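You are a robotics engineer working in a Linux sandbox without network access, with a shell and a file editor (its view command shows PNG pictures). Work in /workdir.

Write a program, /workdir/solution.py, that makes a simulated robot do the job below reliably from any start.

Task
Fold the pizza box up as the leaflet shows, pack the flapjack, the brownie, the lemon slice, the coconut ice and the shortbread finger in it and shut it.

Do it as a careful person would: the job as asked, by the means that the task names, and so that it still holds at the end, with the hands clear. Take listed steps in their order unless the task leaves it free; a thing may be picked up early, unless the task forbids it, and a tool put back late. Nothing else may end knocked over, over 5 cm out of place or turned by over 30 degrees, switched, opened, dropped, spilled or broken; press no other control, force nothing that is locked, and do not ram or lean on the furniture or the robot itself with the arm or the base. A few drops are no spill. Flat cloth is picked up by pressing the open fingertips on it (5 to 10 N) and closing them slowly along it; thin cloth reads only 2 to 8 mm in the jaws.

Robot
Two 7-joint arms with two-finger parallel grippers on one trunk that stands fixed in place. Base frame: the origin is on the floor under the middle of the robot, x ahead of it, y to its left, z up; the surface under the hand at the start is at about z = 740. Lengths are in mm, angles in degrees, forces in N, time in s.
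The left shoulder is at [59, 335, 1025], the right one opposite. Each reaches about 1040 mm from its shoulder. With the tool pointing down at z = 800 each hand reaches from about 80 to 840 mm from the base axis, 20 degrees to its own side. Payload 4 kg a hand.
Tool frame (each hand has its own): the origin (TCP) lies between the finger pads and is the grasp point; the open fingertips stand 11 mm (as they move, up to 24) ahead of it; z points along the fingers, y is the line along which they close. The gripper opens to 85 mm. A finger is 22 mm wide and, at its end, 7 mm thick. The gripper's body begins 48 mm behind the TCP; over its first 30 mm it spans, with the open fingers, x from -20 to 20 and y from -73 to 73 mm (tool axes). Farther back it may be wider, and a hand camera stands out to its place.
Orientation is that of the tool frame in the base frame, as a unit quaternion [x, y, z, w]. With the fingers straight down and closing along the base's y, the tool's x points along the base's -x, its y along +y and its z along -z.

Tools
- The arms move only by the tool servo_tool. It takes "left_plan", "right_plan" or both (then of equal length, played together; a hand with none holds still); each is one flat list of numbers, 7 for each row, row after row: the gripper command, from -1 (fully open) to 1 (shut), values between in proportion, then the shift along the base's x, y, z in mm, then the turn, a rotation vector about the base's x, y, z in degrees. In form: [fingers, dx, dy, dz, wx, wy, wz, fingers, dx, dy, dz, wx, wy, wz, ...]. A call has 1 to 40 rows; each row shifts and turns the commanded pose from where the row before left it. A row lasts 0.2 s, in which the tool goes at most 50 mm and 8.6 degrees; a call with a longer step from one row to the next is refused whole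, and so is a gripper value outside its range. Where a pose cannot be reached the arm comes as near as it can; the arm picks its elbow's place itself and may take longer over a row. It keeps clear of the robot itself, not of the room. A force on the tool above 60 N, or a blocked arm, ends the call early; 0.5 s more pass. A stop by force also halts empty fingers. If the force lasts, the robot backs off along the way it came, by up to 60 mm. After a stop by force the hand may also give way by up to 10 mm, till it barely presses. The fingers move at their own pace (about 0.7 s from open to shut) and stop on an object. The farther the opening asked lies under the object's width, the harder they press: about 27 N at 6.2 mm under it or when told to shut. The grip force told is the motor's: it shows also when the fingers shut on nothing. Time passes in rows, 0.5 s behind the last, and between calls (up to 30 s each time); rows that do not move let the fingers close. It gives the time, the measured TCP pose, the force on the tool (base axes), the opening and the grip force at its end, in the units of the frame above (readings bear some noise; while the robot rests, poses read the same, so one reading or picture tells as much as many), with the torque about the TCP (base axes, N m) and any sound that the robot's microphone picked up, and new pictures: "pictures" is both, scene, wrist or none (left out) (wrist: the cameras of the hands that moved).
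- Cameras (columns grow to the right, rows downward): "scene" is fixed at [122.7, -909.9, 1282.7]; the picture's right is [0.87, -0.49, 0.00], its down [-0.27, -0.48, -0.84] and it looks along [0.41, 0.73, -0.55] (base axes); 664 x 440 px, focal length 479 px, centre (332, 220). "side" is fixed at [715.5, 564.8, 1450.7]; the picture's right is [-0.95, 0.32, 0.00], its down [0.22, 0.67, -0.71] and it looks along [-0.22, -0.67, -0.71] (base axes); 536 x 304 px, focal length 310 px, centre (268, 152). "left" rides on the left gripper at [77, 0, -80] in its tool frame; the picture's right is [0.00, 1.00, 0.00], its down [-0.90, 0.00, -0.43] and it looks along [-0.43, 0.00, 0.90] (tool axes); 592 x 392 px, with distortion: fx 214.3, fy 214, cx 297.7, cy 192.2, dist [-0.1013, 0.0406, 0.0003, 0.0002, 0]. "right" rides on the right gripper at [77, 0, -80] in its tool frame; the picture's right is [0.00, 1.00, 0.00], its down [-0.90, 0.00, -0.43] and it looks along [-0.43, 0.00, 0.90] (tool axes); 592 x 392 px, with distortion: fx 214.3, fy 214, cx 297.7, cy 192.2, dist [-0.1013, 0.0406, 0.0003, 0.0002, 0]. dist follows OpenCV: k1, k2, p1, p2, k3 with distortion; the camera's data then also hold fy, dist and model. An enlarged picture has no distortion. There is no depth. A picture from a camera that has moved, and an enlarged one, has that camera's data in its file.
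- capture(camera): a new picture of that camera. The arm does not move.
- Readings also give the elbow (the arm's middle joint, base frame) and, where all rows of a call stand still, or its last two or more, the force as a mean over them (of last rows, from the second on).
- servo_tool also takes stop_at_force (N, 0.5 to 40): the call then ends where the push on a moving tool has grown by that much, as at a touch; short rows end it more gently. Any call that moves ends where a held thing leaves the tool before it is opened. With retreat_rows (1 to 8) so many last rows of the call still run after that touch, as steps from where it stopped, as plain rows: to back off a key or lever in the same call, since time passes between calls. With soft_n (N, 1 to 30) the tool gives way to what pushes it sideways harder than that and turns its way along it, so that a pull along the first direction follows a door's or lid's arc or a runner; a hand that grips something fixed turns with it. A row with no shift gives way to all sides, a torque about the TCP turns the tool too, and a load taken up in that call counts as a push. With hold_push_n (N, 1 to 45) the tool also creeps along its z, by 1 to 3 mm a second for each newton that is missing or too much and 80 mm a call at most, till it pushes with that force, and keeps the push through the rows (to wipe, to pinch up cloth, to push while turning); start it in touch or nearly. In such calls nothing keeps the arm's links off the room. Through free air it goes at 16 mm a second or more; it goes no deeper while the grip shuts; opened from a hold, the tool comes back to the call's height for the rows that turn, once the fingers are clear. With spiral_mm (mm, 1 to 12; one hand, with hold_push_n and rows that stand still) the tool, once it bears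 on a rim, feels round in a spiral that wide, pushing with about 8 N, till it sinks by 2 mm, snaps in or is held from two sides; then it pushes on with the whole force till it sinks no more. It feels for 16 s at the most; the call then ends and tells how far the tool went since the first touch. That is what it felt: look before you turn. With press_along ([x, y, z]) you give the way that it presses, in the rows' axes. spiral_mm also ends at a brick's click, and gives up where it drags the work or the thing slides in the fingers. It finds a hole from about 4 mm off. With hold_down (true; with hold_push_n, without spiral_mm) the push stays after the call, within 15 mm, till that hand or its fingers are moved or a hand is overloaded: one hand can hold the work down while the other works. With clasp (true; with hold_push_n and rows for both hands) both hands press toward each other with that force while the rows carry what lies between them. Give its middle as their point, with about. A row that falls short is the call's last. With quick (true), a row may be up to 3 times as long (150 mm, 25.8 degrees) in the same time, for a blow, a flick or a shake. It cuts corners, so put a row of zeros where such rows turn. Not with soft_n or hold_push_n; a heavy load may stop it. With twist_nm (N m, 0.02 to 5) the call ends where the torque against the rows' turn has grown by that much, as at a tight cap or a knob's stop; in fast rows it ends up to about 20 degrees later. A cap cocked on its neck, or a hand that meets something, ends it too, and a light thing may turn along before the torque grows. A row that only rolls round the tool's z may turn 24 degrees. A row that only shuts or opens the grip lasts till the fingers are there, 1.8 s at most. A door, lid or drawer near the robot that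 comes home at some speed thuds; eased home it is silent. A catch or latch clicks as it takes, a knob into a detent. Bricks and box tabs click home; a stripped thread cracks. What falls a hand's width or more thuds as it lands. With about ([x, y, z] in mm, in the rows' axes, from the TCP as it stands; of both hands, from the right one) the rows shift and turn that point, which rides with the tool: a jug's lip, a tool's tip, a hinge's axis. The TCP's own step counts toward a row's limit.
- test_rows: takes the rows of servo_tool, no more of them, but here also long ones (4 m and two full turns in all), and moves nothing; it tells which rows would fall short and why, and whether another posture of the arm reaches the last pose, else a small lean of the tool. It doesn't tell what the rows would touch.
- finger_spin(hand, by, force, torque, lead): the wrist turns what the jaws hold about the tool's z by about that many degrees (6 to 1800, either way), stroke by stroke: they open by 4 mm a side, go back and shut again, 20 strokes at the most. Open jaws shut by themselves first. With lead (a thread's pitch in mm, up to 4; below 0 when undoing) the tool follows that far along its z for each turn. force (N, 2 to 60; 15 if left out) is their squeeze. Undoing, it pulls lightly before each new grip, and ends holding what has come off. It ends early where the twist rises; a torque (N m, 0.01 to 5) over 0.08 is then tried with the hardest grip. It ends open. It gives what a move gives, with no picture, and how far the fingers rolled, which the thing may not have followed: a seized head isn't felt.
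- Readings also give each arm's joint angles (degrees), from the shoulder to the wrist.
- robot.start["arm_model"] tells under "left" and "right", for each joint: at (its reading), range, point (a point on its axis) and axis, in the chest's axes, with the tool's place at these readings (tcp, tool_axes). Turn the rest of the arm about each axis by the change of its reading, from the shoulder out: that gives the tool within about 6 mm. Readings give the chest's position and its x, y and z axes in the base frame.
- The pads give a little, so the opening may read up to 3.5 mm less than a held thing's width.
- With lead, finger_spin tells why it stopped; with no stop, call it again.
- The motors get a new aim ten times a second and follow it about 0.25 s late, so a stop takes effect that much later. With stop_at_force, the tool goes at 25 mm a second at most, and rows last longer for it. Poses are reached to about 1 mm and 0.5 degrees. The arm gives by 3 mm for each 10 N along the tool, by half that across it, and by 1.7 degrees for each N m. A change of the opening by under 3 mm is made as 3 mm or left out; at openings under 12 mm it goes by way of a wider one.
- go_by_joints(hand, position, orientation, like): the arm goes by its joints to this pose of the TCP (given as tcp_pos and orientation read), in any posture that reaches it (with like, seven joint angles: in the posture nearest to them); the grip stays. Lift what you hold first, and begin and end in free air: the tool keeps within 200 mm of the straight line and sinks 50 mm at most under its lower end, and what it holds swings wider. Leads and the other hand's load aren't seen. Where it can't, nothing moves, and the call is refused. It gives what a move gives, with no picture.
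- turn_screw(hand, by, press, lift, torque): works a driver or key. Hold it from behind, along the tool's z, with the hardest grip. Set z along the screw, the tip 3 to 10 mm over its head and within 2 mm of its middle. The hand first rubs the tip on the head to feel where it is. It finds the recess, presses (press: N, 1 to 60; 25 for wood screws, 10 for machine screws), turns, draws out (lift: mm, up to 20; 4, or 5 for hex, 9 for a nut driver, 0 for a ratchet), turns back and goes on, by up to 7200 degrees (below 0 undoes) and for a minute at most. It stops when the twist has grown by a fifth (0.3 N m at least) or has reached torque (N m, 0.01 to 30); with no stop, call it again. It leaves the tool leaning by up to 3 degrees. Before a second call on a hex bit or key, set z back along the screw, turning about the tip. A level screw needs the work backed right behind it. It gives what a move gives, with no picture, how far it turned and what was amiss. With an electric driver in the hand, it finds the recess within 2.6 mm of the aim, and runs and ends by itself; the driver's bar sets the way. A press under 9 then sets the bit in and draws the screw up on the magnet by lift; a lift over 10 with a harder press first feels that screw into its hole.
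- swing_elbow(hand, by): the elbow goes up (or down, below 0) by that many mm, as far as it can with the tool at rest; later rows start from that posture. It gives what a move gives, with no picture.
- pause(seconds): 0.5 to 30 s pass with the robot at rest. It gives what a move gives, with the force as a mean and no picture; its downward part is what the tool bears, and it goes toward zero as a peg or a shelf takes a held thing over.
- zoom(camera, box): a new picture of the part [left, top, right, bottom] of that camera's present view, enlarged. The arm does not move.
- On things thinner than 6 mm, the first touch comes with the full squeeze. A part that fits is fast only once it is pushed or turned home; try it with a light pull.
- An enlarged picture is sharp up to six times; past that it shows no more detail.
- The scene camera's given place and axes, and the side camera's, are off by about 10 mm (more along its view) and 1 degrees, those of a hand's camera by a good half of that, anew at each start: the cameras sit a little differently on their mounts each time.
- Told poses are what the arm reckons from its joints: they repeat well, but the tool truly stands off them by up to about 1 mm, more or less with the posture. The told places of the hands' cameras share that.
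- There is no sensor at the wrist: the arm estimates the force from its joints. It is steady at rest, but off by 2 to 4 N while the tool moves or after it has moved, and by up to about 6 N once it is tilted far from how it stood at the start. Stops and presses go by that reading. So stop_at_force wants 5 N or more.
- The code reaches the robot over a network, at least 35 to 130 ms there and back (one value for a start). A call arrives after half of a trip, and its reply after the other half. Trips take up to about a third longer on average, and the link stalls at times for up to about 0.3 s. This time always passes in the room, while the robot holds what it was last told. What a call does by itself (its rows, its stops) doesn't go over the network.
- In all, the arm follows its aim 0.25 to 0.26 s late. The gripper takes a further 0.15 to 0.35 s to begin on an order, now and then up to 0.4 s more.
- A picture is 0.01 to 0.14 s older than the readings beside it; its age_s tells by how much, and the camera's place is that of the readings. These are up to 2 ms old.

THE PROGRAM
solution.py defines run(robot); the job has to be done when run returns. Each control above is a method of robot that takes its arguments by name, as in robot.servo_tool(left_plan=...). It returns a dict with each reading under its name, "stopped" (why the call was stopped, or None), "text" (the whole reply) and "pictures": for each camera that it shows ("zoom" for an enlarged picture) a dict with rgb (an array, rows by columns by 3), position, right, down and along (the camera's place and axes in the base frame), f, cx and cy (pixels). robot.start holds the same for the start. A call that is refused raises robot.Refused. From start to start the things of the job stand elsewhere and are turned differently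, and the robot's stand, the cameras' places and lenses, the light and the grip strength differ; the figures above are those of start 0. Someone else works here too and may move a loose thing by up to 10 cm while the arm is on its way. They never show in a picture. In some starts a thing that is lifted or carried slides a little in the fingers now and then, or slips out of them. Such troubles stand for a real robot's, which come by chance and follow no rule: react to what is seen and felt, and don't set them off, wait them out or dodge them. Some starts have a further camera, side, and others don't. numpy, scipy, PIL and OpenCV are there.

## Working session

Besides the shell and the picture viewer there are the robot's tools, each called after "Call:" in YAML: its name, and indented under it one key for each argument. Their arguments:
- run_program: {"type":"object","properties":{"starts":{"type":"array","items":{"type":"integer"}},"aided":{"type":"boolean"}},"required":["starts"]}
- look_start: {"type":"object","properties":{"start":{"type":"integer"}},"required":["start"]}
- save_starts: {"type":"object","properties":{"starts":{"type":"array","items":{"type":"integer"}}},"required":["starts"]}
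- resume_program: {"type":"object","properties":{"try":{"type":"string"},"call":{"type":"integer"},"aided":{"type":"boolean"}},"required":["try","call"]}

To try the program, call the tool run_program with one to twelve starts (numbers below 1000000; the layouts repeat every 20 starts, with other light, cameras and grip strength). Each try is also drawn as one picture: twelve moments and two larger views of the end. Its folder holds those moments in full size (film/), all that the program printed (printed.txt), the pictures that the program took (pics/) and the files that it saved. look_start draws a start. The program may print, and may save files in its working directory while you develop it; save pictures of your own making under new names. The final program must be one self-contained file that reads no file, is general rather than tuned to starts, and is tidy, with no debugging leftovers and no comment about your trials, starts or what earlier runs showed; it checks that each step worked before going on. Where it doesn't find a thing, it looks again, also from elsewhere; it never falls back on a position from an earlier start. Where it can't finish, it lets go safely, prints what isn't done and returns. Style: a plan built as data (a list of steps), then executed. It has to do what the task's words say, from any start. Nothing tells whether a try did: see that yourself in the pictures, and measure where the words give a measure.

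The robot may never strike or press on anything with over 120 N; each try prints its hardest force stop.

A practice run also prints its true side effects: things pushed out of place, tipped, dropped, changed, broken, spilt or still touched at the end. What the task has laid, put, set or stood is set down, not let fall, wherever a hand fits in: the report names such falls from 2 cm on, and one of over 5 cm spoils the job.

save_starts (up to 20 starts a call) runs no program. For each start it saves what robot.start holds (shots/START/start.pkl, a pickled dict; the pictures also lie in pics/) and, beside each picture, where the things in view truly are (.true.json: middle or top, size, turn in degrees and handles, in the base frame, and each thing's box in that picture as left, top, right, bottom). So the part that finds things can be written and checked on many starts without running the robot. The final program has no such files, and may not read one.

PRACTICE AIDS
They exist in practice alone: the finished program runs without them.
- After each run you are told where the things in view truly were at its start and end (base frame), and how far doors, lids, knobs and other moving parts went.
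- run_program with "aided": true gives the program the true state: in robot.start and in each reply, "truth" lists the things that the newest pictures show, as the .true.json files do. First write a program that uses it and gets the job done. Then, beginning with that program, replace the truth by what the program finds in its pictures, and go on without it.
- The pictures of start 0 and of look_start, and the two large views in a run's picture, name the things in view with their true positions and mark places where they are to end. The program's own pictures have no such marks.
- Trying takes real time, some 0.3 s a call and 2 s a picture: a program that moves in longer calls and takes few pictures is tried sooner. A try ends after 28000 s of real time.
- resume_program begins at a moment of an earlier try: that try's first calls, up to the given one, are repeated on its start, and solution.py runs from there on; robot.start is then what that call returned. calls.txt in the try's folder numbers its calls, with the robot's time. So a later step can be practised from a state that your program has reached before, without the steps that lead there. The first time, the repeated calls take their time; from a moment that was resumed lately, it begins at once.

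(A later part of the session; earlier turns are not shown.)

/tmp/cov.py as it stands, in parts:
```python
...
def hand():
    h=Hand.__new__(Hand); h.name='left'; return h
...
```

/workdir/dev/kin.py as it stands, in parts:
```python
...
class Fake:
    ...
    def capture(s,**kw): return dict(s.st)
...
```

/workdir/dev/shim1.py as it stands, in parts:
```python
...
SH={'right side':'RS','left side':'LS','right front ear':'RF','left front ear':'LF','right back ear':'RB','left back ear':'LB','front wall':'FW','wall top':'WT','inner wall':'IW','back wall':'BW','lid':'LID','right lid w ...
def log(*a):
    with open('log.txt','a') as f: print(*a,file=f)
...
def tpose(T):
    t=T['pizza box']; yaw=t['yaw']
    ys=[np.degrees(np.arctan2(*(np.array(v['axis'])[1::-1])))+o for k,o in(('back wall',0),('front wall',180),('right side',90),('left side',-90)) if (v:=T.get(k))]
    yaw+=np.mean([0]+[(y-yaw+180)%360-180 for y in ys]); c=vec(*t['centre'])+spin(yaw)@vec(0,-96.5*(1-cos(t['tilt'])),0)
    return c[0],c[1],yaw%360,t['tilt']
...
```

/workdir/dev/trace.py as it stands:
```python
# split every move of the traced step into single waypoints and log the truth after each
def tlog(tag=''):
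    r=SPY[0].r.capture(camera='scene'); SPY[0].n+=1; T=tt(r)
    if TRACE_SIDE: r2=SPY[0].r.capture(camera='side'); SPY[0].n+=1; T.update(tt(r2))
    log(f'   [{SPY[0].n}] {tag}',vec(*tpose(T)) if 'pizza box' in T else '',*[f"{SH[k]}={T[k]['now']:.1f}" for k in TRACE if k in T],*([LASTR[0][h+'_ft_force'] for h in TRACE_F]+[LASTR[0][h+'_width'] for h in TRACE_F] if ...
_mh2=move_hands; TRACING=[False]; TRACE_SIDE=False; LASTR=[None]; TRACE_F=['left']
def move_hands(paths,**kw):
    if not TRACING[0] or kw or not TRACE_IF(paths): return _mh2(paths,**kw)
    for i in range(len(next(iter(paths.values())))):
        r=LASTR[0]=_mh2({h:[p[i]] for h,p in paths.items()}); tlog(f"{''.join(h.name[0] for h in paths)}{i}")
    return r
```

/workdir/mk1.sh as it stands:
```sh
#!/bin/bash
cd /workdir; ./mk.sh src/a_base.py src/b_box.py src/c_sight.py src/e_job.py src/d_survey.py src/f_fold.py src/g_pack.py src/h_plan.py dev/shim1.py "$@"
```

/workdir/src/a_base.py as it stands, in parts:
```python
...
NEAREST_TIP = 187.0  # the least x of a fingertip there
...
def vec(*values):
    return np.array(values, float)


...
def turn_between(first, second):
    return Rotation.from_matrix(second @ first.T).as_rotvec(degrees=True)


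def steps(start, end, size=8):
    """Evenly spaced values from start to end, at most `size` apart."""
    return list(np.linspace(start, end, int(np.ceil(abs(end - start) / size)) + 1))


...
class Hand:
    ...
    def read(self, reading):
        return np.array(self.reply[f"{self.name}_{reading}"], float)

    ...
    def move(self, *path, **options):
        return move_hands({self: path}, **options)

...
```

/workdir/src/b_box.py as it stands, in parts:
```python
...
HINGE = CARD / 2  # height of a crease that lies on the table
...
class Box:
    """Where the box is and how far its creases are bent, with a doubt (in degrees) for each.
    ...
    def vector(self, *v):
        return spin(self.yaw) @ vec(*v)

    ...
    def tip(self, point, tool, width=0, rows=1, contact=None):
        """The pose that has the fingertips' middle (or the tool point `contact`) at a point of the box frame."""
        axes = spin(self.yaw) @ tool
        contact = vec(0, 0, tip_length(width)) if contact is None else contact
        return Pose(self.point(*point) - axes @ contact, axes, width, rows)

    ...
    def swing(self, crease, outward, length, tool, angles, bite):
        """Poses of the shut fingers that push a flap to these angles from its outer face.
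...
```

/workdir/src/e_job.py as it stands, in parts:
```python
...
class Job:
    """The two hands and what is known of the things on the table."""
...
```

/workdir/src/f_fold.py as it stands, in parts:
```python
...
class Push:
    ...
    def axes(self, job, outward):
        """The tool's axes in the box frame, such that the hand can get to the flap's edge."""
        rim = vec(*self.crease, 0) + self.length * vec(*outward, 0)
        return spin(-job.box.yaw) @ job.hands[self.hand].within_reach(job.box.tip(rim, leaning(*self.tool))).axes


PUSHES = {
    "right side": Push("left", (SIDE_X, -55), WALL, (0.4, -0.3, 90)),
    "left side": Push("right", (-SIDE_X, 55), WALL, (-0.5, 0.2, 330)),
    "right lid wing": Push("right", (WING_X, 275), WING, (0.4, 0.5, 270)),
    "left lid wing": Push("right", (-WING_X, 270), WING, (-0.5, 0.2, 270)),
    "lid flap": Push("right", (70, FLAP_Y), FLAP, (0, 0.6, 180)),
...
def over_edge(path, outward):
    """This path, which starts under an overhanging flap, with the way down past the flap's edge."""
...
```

Call:
run_program:
  starts: [35,32]
  aided: true

```text
start 35: the program ran to its end; ended at 428 s after 254 calls; force stops 0; side effects: wj box is still touched; picture: runs/081_start35/film.png
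truly, at the start (base frame, mm): pizza box middle [373.0, -193.0, 741.0], turned 172.0 degrees; flapjack middle [510.0, 217.0, 749.0], turned -74.0 degrees; pizza box inside top [373.0, -194.0, 743.0], turned 172.0 degrees; brownie middle [353.0, 148.0, 750.0], turned 162.0 degrees; lemon slice middle [477.0, 137.0, 750.0], turned 165.0 degrees; coconut ice middle [295.0, 220.0, 750.0], turned -87.0 degrees; shortbread finger middle [414.0, 230.0, 748.0], turned 81.0 degrees; pizza box left front ear middle [505.0, -89.0, 741.0], turned to -0.0 degrees (shut 90.0, open 0.0); pizza box left side middle [487.0, -210.0, 741.0], turned to 0.0 degrees (shut 90.0, open 0.0); pizza box front wall middle [391.0, -73.0, 741.0], turned to -0.0 degrees (shut 90.0, open 0.0); pizza box wall top middle [395.0, -46.0, 741.0], turned to -0.0 degrees (shut 90.0, open 0.0); pizza box inner wall middle [399.0, -20.0, 741.0], turned to 0.0 degrees (shut 90.0, open 0.0); box leaflet middle [726.0, -317.0, 873.0], turned -103.0 degrees; pizza box left back ear middle [469.0, -329.0, 741.0], turned to 0.0 degrees (shut 90.0, open 0.0); pizza box back wall middle [355.0, -312.0, 741.0], turned to -0.0 degrees (shut 90.0, open 0.0); pizza box right front ear middle [277.0, -55.0, 741.0], turned to -0.0 degrees (shut 90.0, open 0.0)
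truly, at the end (base frame, mm): pizza box middle [270.0, -338.0, 741.0], turned 179.0 degrees; flapjack middle [510.0, 217.0, 749.0], turned -74.0 degrees; pizza box inside top [270.0, -339.0, 743.0], turned 179.0 degrees; brownie middle [353.0, 148.0, 750.0], turned 162.0 degrees; lemon slice middle [477.0, 137.0, 750.0], turned 165.0 degrees; coconut ice middle [295.0, 220.0, 750.0], turned -87.0 degrees; shortbread finger middle [414.0, 230.0, 748.0], turned 81.0 degrees; pizza box left back ear middle [333.0, -435.0, 765.0], turned to 82.6 degrees (shut 90.0, open 0.0); pizza box back wall middle [267.0, -458.0, 742.0], turned to 0.2 degrees (shut 90.0, open 0.0); pizza box right back ear middle [203.0, -433.0, 766.0], turned to 82.2 degrees (shut 90.0, open 0.0); pizza box left side middle [361.0, -339.0, 766.0], turned to 90.0 degrees (shut 90.0, open 0.0); pizza box right side middle [178.0, -336.0, 766.0], turned to 89.4 degrees (shut 90.0, open 0.0); pizza box inner wall middle [271.0, -248.0, 767.0], turned to 98.4 degrees (shut 90.0, open 0.0); pizza box wall top middle [271.0, -244.0, 790.0], turned to 80.6 degrees (shut 90.0, open 0.0); pizza box front wall middle [271.0, -241.0, 766.0], turned to 89.5 degrees (shut 90.0, open 0.0); pizza box left front ear middle [334.0, -245.0, 766.0], turned to 89.6 degrees (shut 90.0, open 0.0)
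truly, parts that move: pizza box left front ear turns from 90 (shut) to 0 (open) degrees: -0 at the start, -27.9 to 145.8 on the way, 89.6 at the end; pizza box left side turns from 90 (shut) to 0 (open) degrees: 0 at the start, 0 to 146.5 on the way, 90 at the end; pizza box front wall turns from 90 (shut) to 0 (open) degrees: -0 at the start, -0 to 92.6 on the way, 89.5 at the end; pizza box wall top turns from 90 (shut) to 0 (open) degrees: -0 at the start, -0 to 98.5 on the way, 80.6 at the end; pizza box inner wall turns from 90 (shut) to 0 (open) degrees: 0 at the start, 0 to 108.9 on the way, 98.4 at the end; pizza box left back ear turns from 90 (shut) to 0 (open) degrees: 0 at the start, -27.9 to 146.9 on the way, 82.6 at the end; pizza box back wall turns from 90 (shut) to 0 (open) degrees: -0 at the start, -0 to 0.2 on the way, 0.2 at the end; pizza box right front ear turns from 90 (shut) to 0 (open) degrees: -0 at the start, -22.9 to 146.1 on the way, 89.6 at the end
The box is folded, packed and shut.

start 32: the program ran to its end; ended at 391 s after 219 calls; force stops 0; side effects: wj box is still touched; picture: runs/081_start32/film.png
truly, at the start (base frame, mm): pizza box middle [480.0, -235.0, 741.0], turned 178.0 degrees; flapjack middle [657.0, 53.0, 749.0], turned 13.0 degrees; pizza box inside top [480.0, -237.0, 743.0], turned 178.0 degrees; brownie middle [453.0, 40.0, 750.0], turned 95.0 degrees; lemon slice middle [566.0, 110.0, 750.0], turned -98.0 degrees; coconut ice middle [386.0, 58.0, 750.0], turned -154.0 degrees; shortbread finger middle [538.0, 38.0, 748.0], turned -163.0 degrees; pizza box left side middle [595.0, -239.0, 741.0], turned to 0.0 degrees (shut 90.0, open 0.0); pizza box left back ear middle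 [591.0, -359.0, 741.0], turned to 0.0 degrees (shut 90.0, open 0.0); pizza box back wall middle [476.0, -356.0, 741.0], turned to -0.0 degrees (shut 90.0, open 0.0); pizza box left front ear middle [599.0, -117.0, 741.0], turned to -0.0 degrees (shut 90.0, open 0.0); pizza box front wall middle [483.0, -115.0, 741.0], turned to -0.0 degrees (shut 90.0, open 0.0); pizza box wall top middle [484.0, -87.0, 741.0], turned to -0.0 degrees (shut 90.0, open 0.0); pizza box right side middle [364.0, -232.0, 741.0], turned to 0.0 degrees (shut 90.0, open 0.0); pizza box inner wall middle [485.0, -60.0, 741.0], turned to 0.0 degrees (shut 90.0, open 0.0); pizza box right back ear middle [360.0, -352.0, 741.0], turned to 0.0 degrees (shut 90.0, open 0.0)
truly, at the end (base frame, mm): pizza box middle [375.0, -283.0, 741.0], turned 179.0 degrees; flapjack middle [657.0, 53.0, 749.0], turned 13.0 degrees; pizza box inside top [375.0, -285.0, 743.0], turned 179.0 degrees; brownie middle [453.0, 40.0, 750.0], turned 95.0 degrees; lemon slice middle [566.0, 110.0, 750.0], turned -98.0 degrees; coconut ice middle [386.0, 58.0, 750.0], turned -154.0 degrees; shortbread finger middle [538.0, 38.0, 748.0], turned -163.0 degrees; pizza box left back ear middle [439.0, -381.0, 766.0], turned to 81.4 degrees (shut 90.0, open 0.0); pizza box back wall middle [373.0, -404.0, 741.0], turned to 0.0 degrees (shut 90.0, open 0.0); pizza box right back ear middle [308.0, -379.0, 766.0], turned to 83.6 degrees (shut 90.0, open 0.0); pizza box left side middle [467.0, -285.0, 766.0], turned to 89.5 degrees (shut 90.0, open 0.0); pizza box right side middle [283.0, -282.0, 766.0], turned to 88.8 degrees (shut 90.0, open 0.0); pizza box inner wall middle [376.0, -194.0, 767.0], turned to 98.2 degrees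 (shut 90.0, open 0.0); pizza box wall top middle [376.0, -190.0, 790.0], turned to 80.8 degrees (shut 90.0, open 0.0); pizza box front wall middle [376.0, -186.0, 766.0], turned to 89.5 degrees (shut 90.0, open 0.0); pizza box left front ear middle [439.0, -191.0, 766.0], turned to 89.6 degrees (shut 90.0, open 0.0)
truly, parts that move: pizza box left side turns from 90 (shut) to 0 (open) degrees: 0 at the start, 0 to 146.5 on the way, 89.5 at the end; pizza box left back ear turns from 90 (shut) to 0 (open) degrees: 0 at the start, -27.9 to 144.4 on the way, 81.4 at the end; pizza box back wall turns from 90 (shut) to 0 (open) degrees: -0 at the start, -0 to 0.5 on the way, 0 at the end; pizza box left front ear turns from 90 (shut) to 0 (open) degrees: -0 at the start, -27.9 to 146.3 on the way, 89.6 at the end; pizza box front wall turns from 90 (shut) to 0 (open) degrees: -0 at the start, -0 to 92.5 on the way, 89.5 at the end; pizza box wall top turns from 90 (shut) to 0 (open) degrees: -0 at the start, -0 to 98.5 on the way, 80.8 at the end; pizza box right side turns from 90 (shut) to 0 (open) degrees: 0 at the start, 0 to 144.6 on the way, 88.8 at the end; pizza box inner wall turns from 90 (shut) to 0 (open) degrees: 0 at the start, 0 to 108.9 on the way, 98.2 at the end
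The box is folded, packed and shut.
```

```bash
cd /workdir && cat runs/080_start35/pics/088_left.json | tr -d ' \n' | cut -c1-500; echo; sed -n '1,/^break/p' runs/081_start35/log.txt | cut -c1-150; echo; sed -n '/^bring the front/,$p' runs/081_start32/log.txt | cut -c1-150; grep -h "mounts" runs/07[468]*/log.txt runs/081*/log.txt| sed 's/.*edge/edge/' | cut -c1-18 | sort | tr '\n' ';'
```

```text
{"position":[407.9,-116.8,1079.3],"right":[-0.0196,-0.9701,0.2417],"down":[-0.9034,0.1207,0.4114],"along":[-0.4283,-0.2102,-0.8788],"f":214.3,"cx":297.7,"cy":192.2,"fy":214.0,"dist":[-0.1013,0.0406,0.0003,0.0002,0],"model":"radial","age_s":0.02}

find the blank @0 j3 -72 -35
measure the cameras and the table's edge @4 j3 -52 -46
   mounts [-0.4  0.3 -0.4 -2.   4.4  1.3] [ 0.5 -0.2  0.2 -2.1 -2.2 -4.4] edge 222 0.0108 box 373,-192/171.6 q=940/0.98 [0.  0.7 0.1]
find the cakes @12 j3 -36 -31
   [20] cakes br 354,147 m1.7 e1 fl 510,216 m1.7 e1 co 294,222 m1.9 e2 le 477,137 m1.8 e0 sh 414,231 m2.2 e1
bring the blank to the edge @20 j3 -47 -31
   [38] box 349,-285/177.3 d=[ 6.  5. -2.] q=552/0.99 
   [56] box 346,-288/178.8 d=[ 3.  2. -1.] q=564/0.99 
raise the right side @56 j3 -21 -30
   [72] box 351,-289/177.8 d=[ 5. -2. -1.] q=223/0.98  RS=44(45)
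break the far creases @72 j3 -23 -33

bring the front panels over the edge @159 j3 -23 -36
   [182] box 374,-282/178.7 d=[ 5.  1. -1.] q=499/0.99 
raise the front wall @182 j3 -19 -25
   [197] box 374,-283/178.9 d=[ 0. -0.  0.] q=247/0.99  FW=40(48) WT=23(28) IW=24
roll the inner wall down and lock it @197 j3 -17 -33
   [201] off left 7/1 [  7.  67. -54. 110. -16. -11.  -6.] [-0.5 -1.  11.1]
   [202] gap 149 links (6, 6) j3 -29.3 -33.2
   [203] gap 149 links (6, 6) j3 -28.4 -33.2
   [204] gap 146 links (6, 6) j3 -11.1 -33.2
   [205] gap 145 links (6, 6) j3 -1.9 -33.2
   [206] gap 147 links (6, 6) j3 -0.6 -33.2
   [207] gap 138 links (6, 6) j3 6.7 -33.2
   [208] gap 131 links (6, 6) j3 11.7 -33.2
   [209] gap 135 links (6, 6) j3 12.2 -33.2
   [210] gap 135 links (6, 6) j3 12.2 -33.2
   [211] gap 139 links (6, 6) j3 11.5 -33.2
   [212] gap 144 links (6, 6) j3 13.0 -33.2
   [212] pinch w 9.3 f 25.4
   [213] gap 144 links (6, 6) j3 13.0 -33.2
   [215] pinch w 0.0 f 26.2
   [216] heard: click, click
   [216] pinch w 0.0 f 25.9
   [217] pinch w 0.0 f 26.7
end 219 390.9 real 582
edge 218 -0.0108 b;edge 218 -0.0108 b;edge 219 -0.0108 b;edge 222 0.0108 bo;edge 223 0.0108 bo;edge 270 -0.0033 b;edge 271 -0.0023 b;edge 271 -0.0033 b;edge 272 0.0108 bo;edge 273 -0.0009 b;edge 274 0.0038 bo;edge 275 0.0108 bo;edge 275 0.0108 bo;edge 321 0.0033 bo;edge 322 0.0042 bo;edge 323 0.0108 bo;edge 324 -0.0014 b;edge 369 -0.0108 b;edge 375 0.0075 bo;
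```

```bash
cd /workdir && cat > dev/res0.py <<'E'
# resume a try that has no data.pkl: the box is taken from the truth
def restore(robot):
    job=Job(robot); robot.job=job
    for c in ('scene','left','right'): robot.capture(camera=c)
    job.box=Box(*tpose(robot.T)[:3]); job.goal=replace(job.box)
    for k in SH:
        if k in robot.T: job.box.angles[k]=robot.T[k]['now']
    log('truth',vec(*tpose(robot.T)),{SH[k]:round(robot.T[k]['now']) for k in SH if k in robot.T},'L',job.left.place,job.left.read('joint angles'),'R',job.right.place,job.right.read('ft_force'))
    return job
def _run(robot): experiment(restore(robot))
E
cat > /tmp/x1.py <<'E'
TRACE=['right side']; TRACE_IF=lambda p:True
def experiment(job):
    box=job.box; hand=job.left; push=PUSHES['right side']; outward=(1,0); hand.width=0
    for _ in range(2):
        tool=push.axes(job,outward)
        path=box.swing((*push.crease,HINGE),outward,push.length,tool,steps(-6,100),0.4*push.length)
        first,*way=over_edge(path,box.vector(1,0,0)); d=hand.place-first.place
        log('first off by',d,'turn',turn_between(first.axes,hand.axes),'tips',*[p.tip() for p in way[:6]])
        box.y+=d[1]; box.yaw+=turn_between(first.axes,hand.axes)[2]
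        if first.tip()[0]>NEAREST_TIP-9: box.x+=d[0]
    TRACING[0]=True; hand.move(*way[:9])
E
echo "N0=67" > /tmp/a.py; ./mk1.sh /tmp/a.py dev/res0.py dev/trace.py /tmp/x1.py
```

```text
(no output)
```

Call:
resume_program:
  try: "080_start35"
  call: 67
  aided: true

```text
start 35: the program ran to its end; ended at 105 s after 21 calls; force stops 0; side effects: wj box is still touched; wj box right side is still touched; picture: runs/082_start35/film.png
truly, at the start (base frame, mm): pizza box middle [373.0, -193.0, 741.0], turned 172.0 degrees; flapjack middle [510.0, 217.0, 749.0], turned -74.0 degrees; pizza box inside top [373.0, -194.0, 743.0], turned 172.0 degrees; brownie middle [353.0, 148.0, 750.0], turned 162.0 degrees; lemon slice middle [477.0, 137.0, 750.0], turned 165.0 degrees; coconut ice middle [295.0, 220.0, 750.0], turned -87.0 degrees; shortbread finger middle [414.0, 230.0, 748.0], turned 81.0 degrees; pizza box left front ear middle [505.0, -89.0, 741.0], turned to -0.0 degrees (shut 90.0, open 0.0); pizza box left side middle [487.0, -210.0, 741.0], turned to 0.0 degrees (shut 90.0, open 0.0); pizza box front wall middle [391.0, -73.0, 741.0], turned to -0.0 degrees (shut 90.0, open 0.0); pizza box wall top middle [395.0, -46.0, 741.0], turned to -0.0 degrees (shut 90.0, open 0.0); pizza box inner wall middle [399.0, -20.0, 741.0], turned to 0.0 degrees (shut 90.0, open 0.0); box leaflet middle [726.0, -317.0, 873.0], turned -103.0 degrees; pizza box left back ear middle [469.0, -329.0, 741.0], turned to 0.0 degrees (shut 90.0, open 0.0); pizza box back wall middle [355.0, -312.0, 741.0], turned to -0.0 degrees (shut 90.0, open 0.0); pizza box right front ear middle [277.0, -55.0, 741.0], turned to -0.0 degrees (shut 90.0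, open 0.0)
truly, at the end (base frame, mm): pizza box middle [354.0, -291.0, 741.0], turned 177.0 degrees; flapjack middle [510.0, 217.0, 749.0], turned -74.0 degrees; pizza box inside top [354.0, -293.0, 743.0], turned 177.0 degrees; brownie middle [353.0, 148.0, 750.0], turned 162.0 degrees; lemon slice middle [477.0, 137.0, 750.0], turned 165.0 degrees; coconut ice middle [295.0, 220.0, 750.0], turned -87.0 degrees; shortbread finger middle [414.0, 230.0, 748.0], turned 81.0 degrees; pizza box right front ear middle [245.0, -163.0, 745.0], turned to 0.1 degrees (shut 90.0, open 0.0); pizza box back wall middle [348.0, -412.0, 742.0], turned to 0.0 degrees (shut 90.0, open 0.0); pizza box right side middle [239.0, -285.0, 745.0], turned to 8.7 degrees (shut 90.0, open 0.0); pizza box left side middle [469.0, -298.0, 742.0], turned to 0.1 degrees (shut 90.0, open 0.0); pizza box left back ear middle [463.0, -418.0, 742.0], turned to 0.1 degrees (shut 90.0, open 0.0); pizza box right back ear middle [233.0, -406.0, 745.0], turned to 0.1 degrees (shut 90.0, open 0.0); pizza box front wall middle [360.0, -171.0, 742.0], turned to 0.0 degrees (shut 90.0, open 0.0); pizza box wall top middle [362.0, -144.0, 742.0], turned to -0.0 degrees (shut 90.0, open 0.0); pizza box lid middle [342.0, -527.0, 742.0], turned to -0.0 degrees (shut 90.0, open 0.0)
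truly, parts that move: pizza box left front ear turns from 90 (shut) to 0 (open) degrees: -0 at the start, -0 to -0 on the way, 0 at the end; pizza box left side turns from 90 (shut) to 0 (open) degrees: 0 at the start, 0 to 0.1 on the way, 0.1 at the end; pizza box front wall turns from 90 (shut) to 0 (open) degrees: -0 at the start, -0 to -0 on the way, 0 at the end; pizza box wall top turns from 90 (shut) to 0 (open) degrees: -0 at the start, -0 to -0 on the way, -0 at the end; pizza box inner wall turns from 90 (shut) to 0 (open) degrees: 0 at the start, 0 to 0 on the way, 0 at the end; pizza box left back ear turns from 90 (shut) to 0 (open) degrees: 0 at the start, 0 to 0.1 on the way, 0.1 at the end; pizza box back wall turns from 90 (shut) to 0 (open) degrees: -0 at the start, -0 to -0 on the way, 0 at the end; pizza box right front ear turns from 90 (shut) to 0 (open) degrees: -0 at the start, -0 to 0.1 on the way, 0.1 at the end
```

```bash
cd /workdir; cat runs/082_start35/log.txt | head -100; ls runs | tail -30
```

```text
truth [ 346.  -289.   178.9    0. ] {'RS': 0, 'LS': 0, 'RF': 0, 'RB': 0, 'LB': 0, 'FW': 0, 'WT': 0, 'BW': 0, 'LID': 0} L [ 168.6 -208.6  777. ] [ 83.3  45.1  -9.9 105.2  68.6  29.6 -59.5] R [ 356.2 -339.1  761.9] [-2.2  1.6 31.8]
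first off by [0.3 1.1 0.7] turn [-0.4  0.   0.1] tips [ 187.3 -224.6  728. ] [ 204.3 -224.9  728. ] [ 206.3 -226.9  728. ] [ 209.1 -228.9  728. ] [ 211.1 -229.6  732. ] [ 213.  -229.7  738.1]
first off by [0.5 0.4 0.7] turn [-0.4  0.   0. ] tips [ 187.2 -223.8  728. ] [ 204.2 -224.1  728. ] [ 206.2 -226.1  728. ] [ 209.  -228.1  728. ] [ 211.  -228.8  732. ] [ 212.9 -228.8  738.1]
   [72] l0 [ 346.  -289.   178.9    0. ] RS=0.0 [0.2, 1.1, 1.5] 0.0
   [74] l1 [ 347.  -290.   178.9    0. ] RS=-0.0 [-5.0, 1.9, 2.1] 0.0
   [76] l2 [ 347.  -290.   178.9    0. ] RS=-0.0 [-7.7, 5.0, 3.3] 0.0
   [77] off left 9/0 [ 81.  49.  -9. 102.  70.  27. -58.] [-9.9  7.1  4.2]
   [78] l3 [ 347.  -290.   178.9    0. ] RS=-0.0 [-9.9, 7.1, 4.2] 0.0
   [79] off left 8/1 [ 80.  49.  -9. 102.  70.  27. -57.] [-9.7  6.   0.8]
   [80] l4 [ 349.  -290.   178.2    0. ] RS=1.4 [-9.7, 6.0, 0.8] 0.0
   [81] off left 10/1 [ 80.  48. -10. 102.  68.  28. -56.] [-9.8  5.9 -1.7]
   [82] l5 [ 349.  -291.   178.2    0. ] RS=7.6 [-9.8, 5.9, -1.7] 0.0
   [83] off left 10/1 [ 79.  48. -10. 102.  68.  28. -54.] [-10.2   5.7  -3.2]
   [84] l6 [ 351.  -291.   177.8    0. ] RS=11.1 [-10.2, 5.7, -3.2] 0.0
   [86] l7 [ 354.  -291.   177.1    0. ] RS=4.1 [-7.5, 3.1, -0.4] 0.0
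   [87] off left 9/1 [ 77.  47. -12. 102.  66.  29. -51.] [-10.    3.3  -1. ]
   [88] l8 [ 354.  -291.   177.1    0. ] RS=8.7 [-10.0, 3.3, -1.0] 0.0
end 88 105.0 real 24
075_start26
076_start14
076_start19
076_start20
076_start31
076_start36
076_start46
077_start20
078_start21
078_start22
078_start23
078_start24
078_start25
078_start40
079_start23
080_start27
080_start29
080_start30
080_start32
080_start33
080_start34
080_start35
080_start37
080_start38
080_start39
080_start41
080_start48
081_start32
081_start35
082_start35
```

```bash
cd /workdir; wc -l src/*.py
```

```text
  286 src/a_base.py
  211 src/b_box.py
  346 src/c_sight.py
   61 src/d_survey.py
  162 src/e_job.py
  277 src/f_fold.py
  123 src/g_pack.py
   98 src/h_plan.py
 1564 total
```

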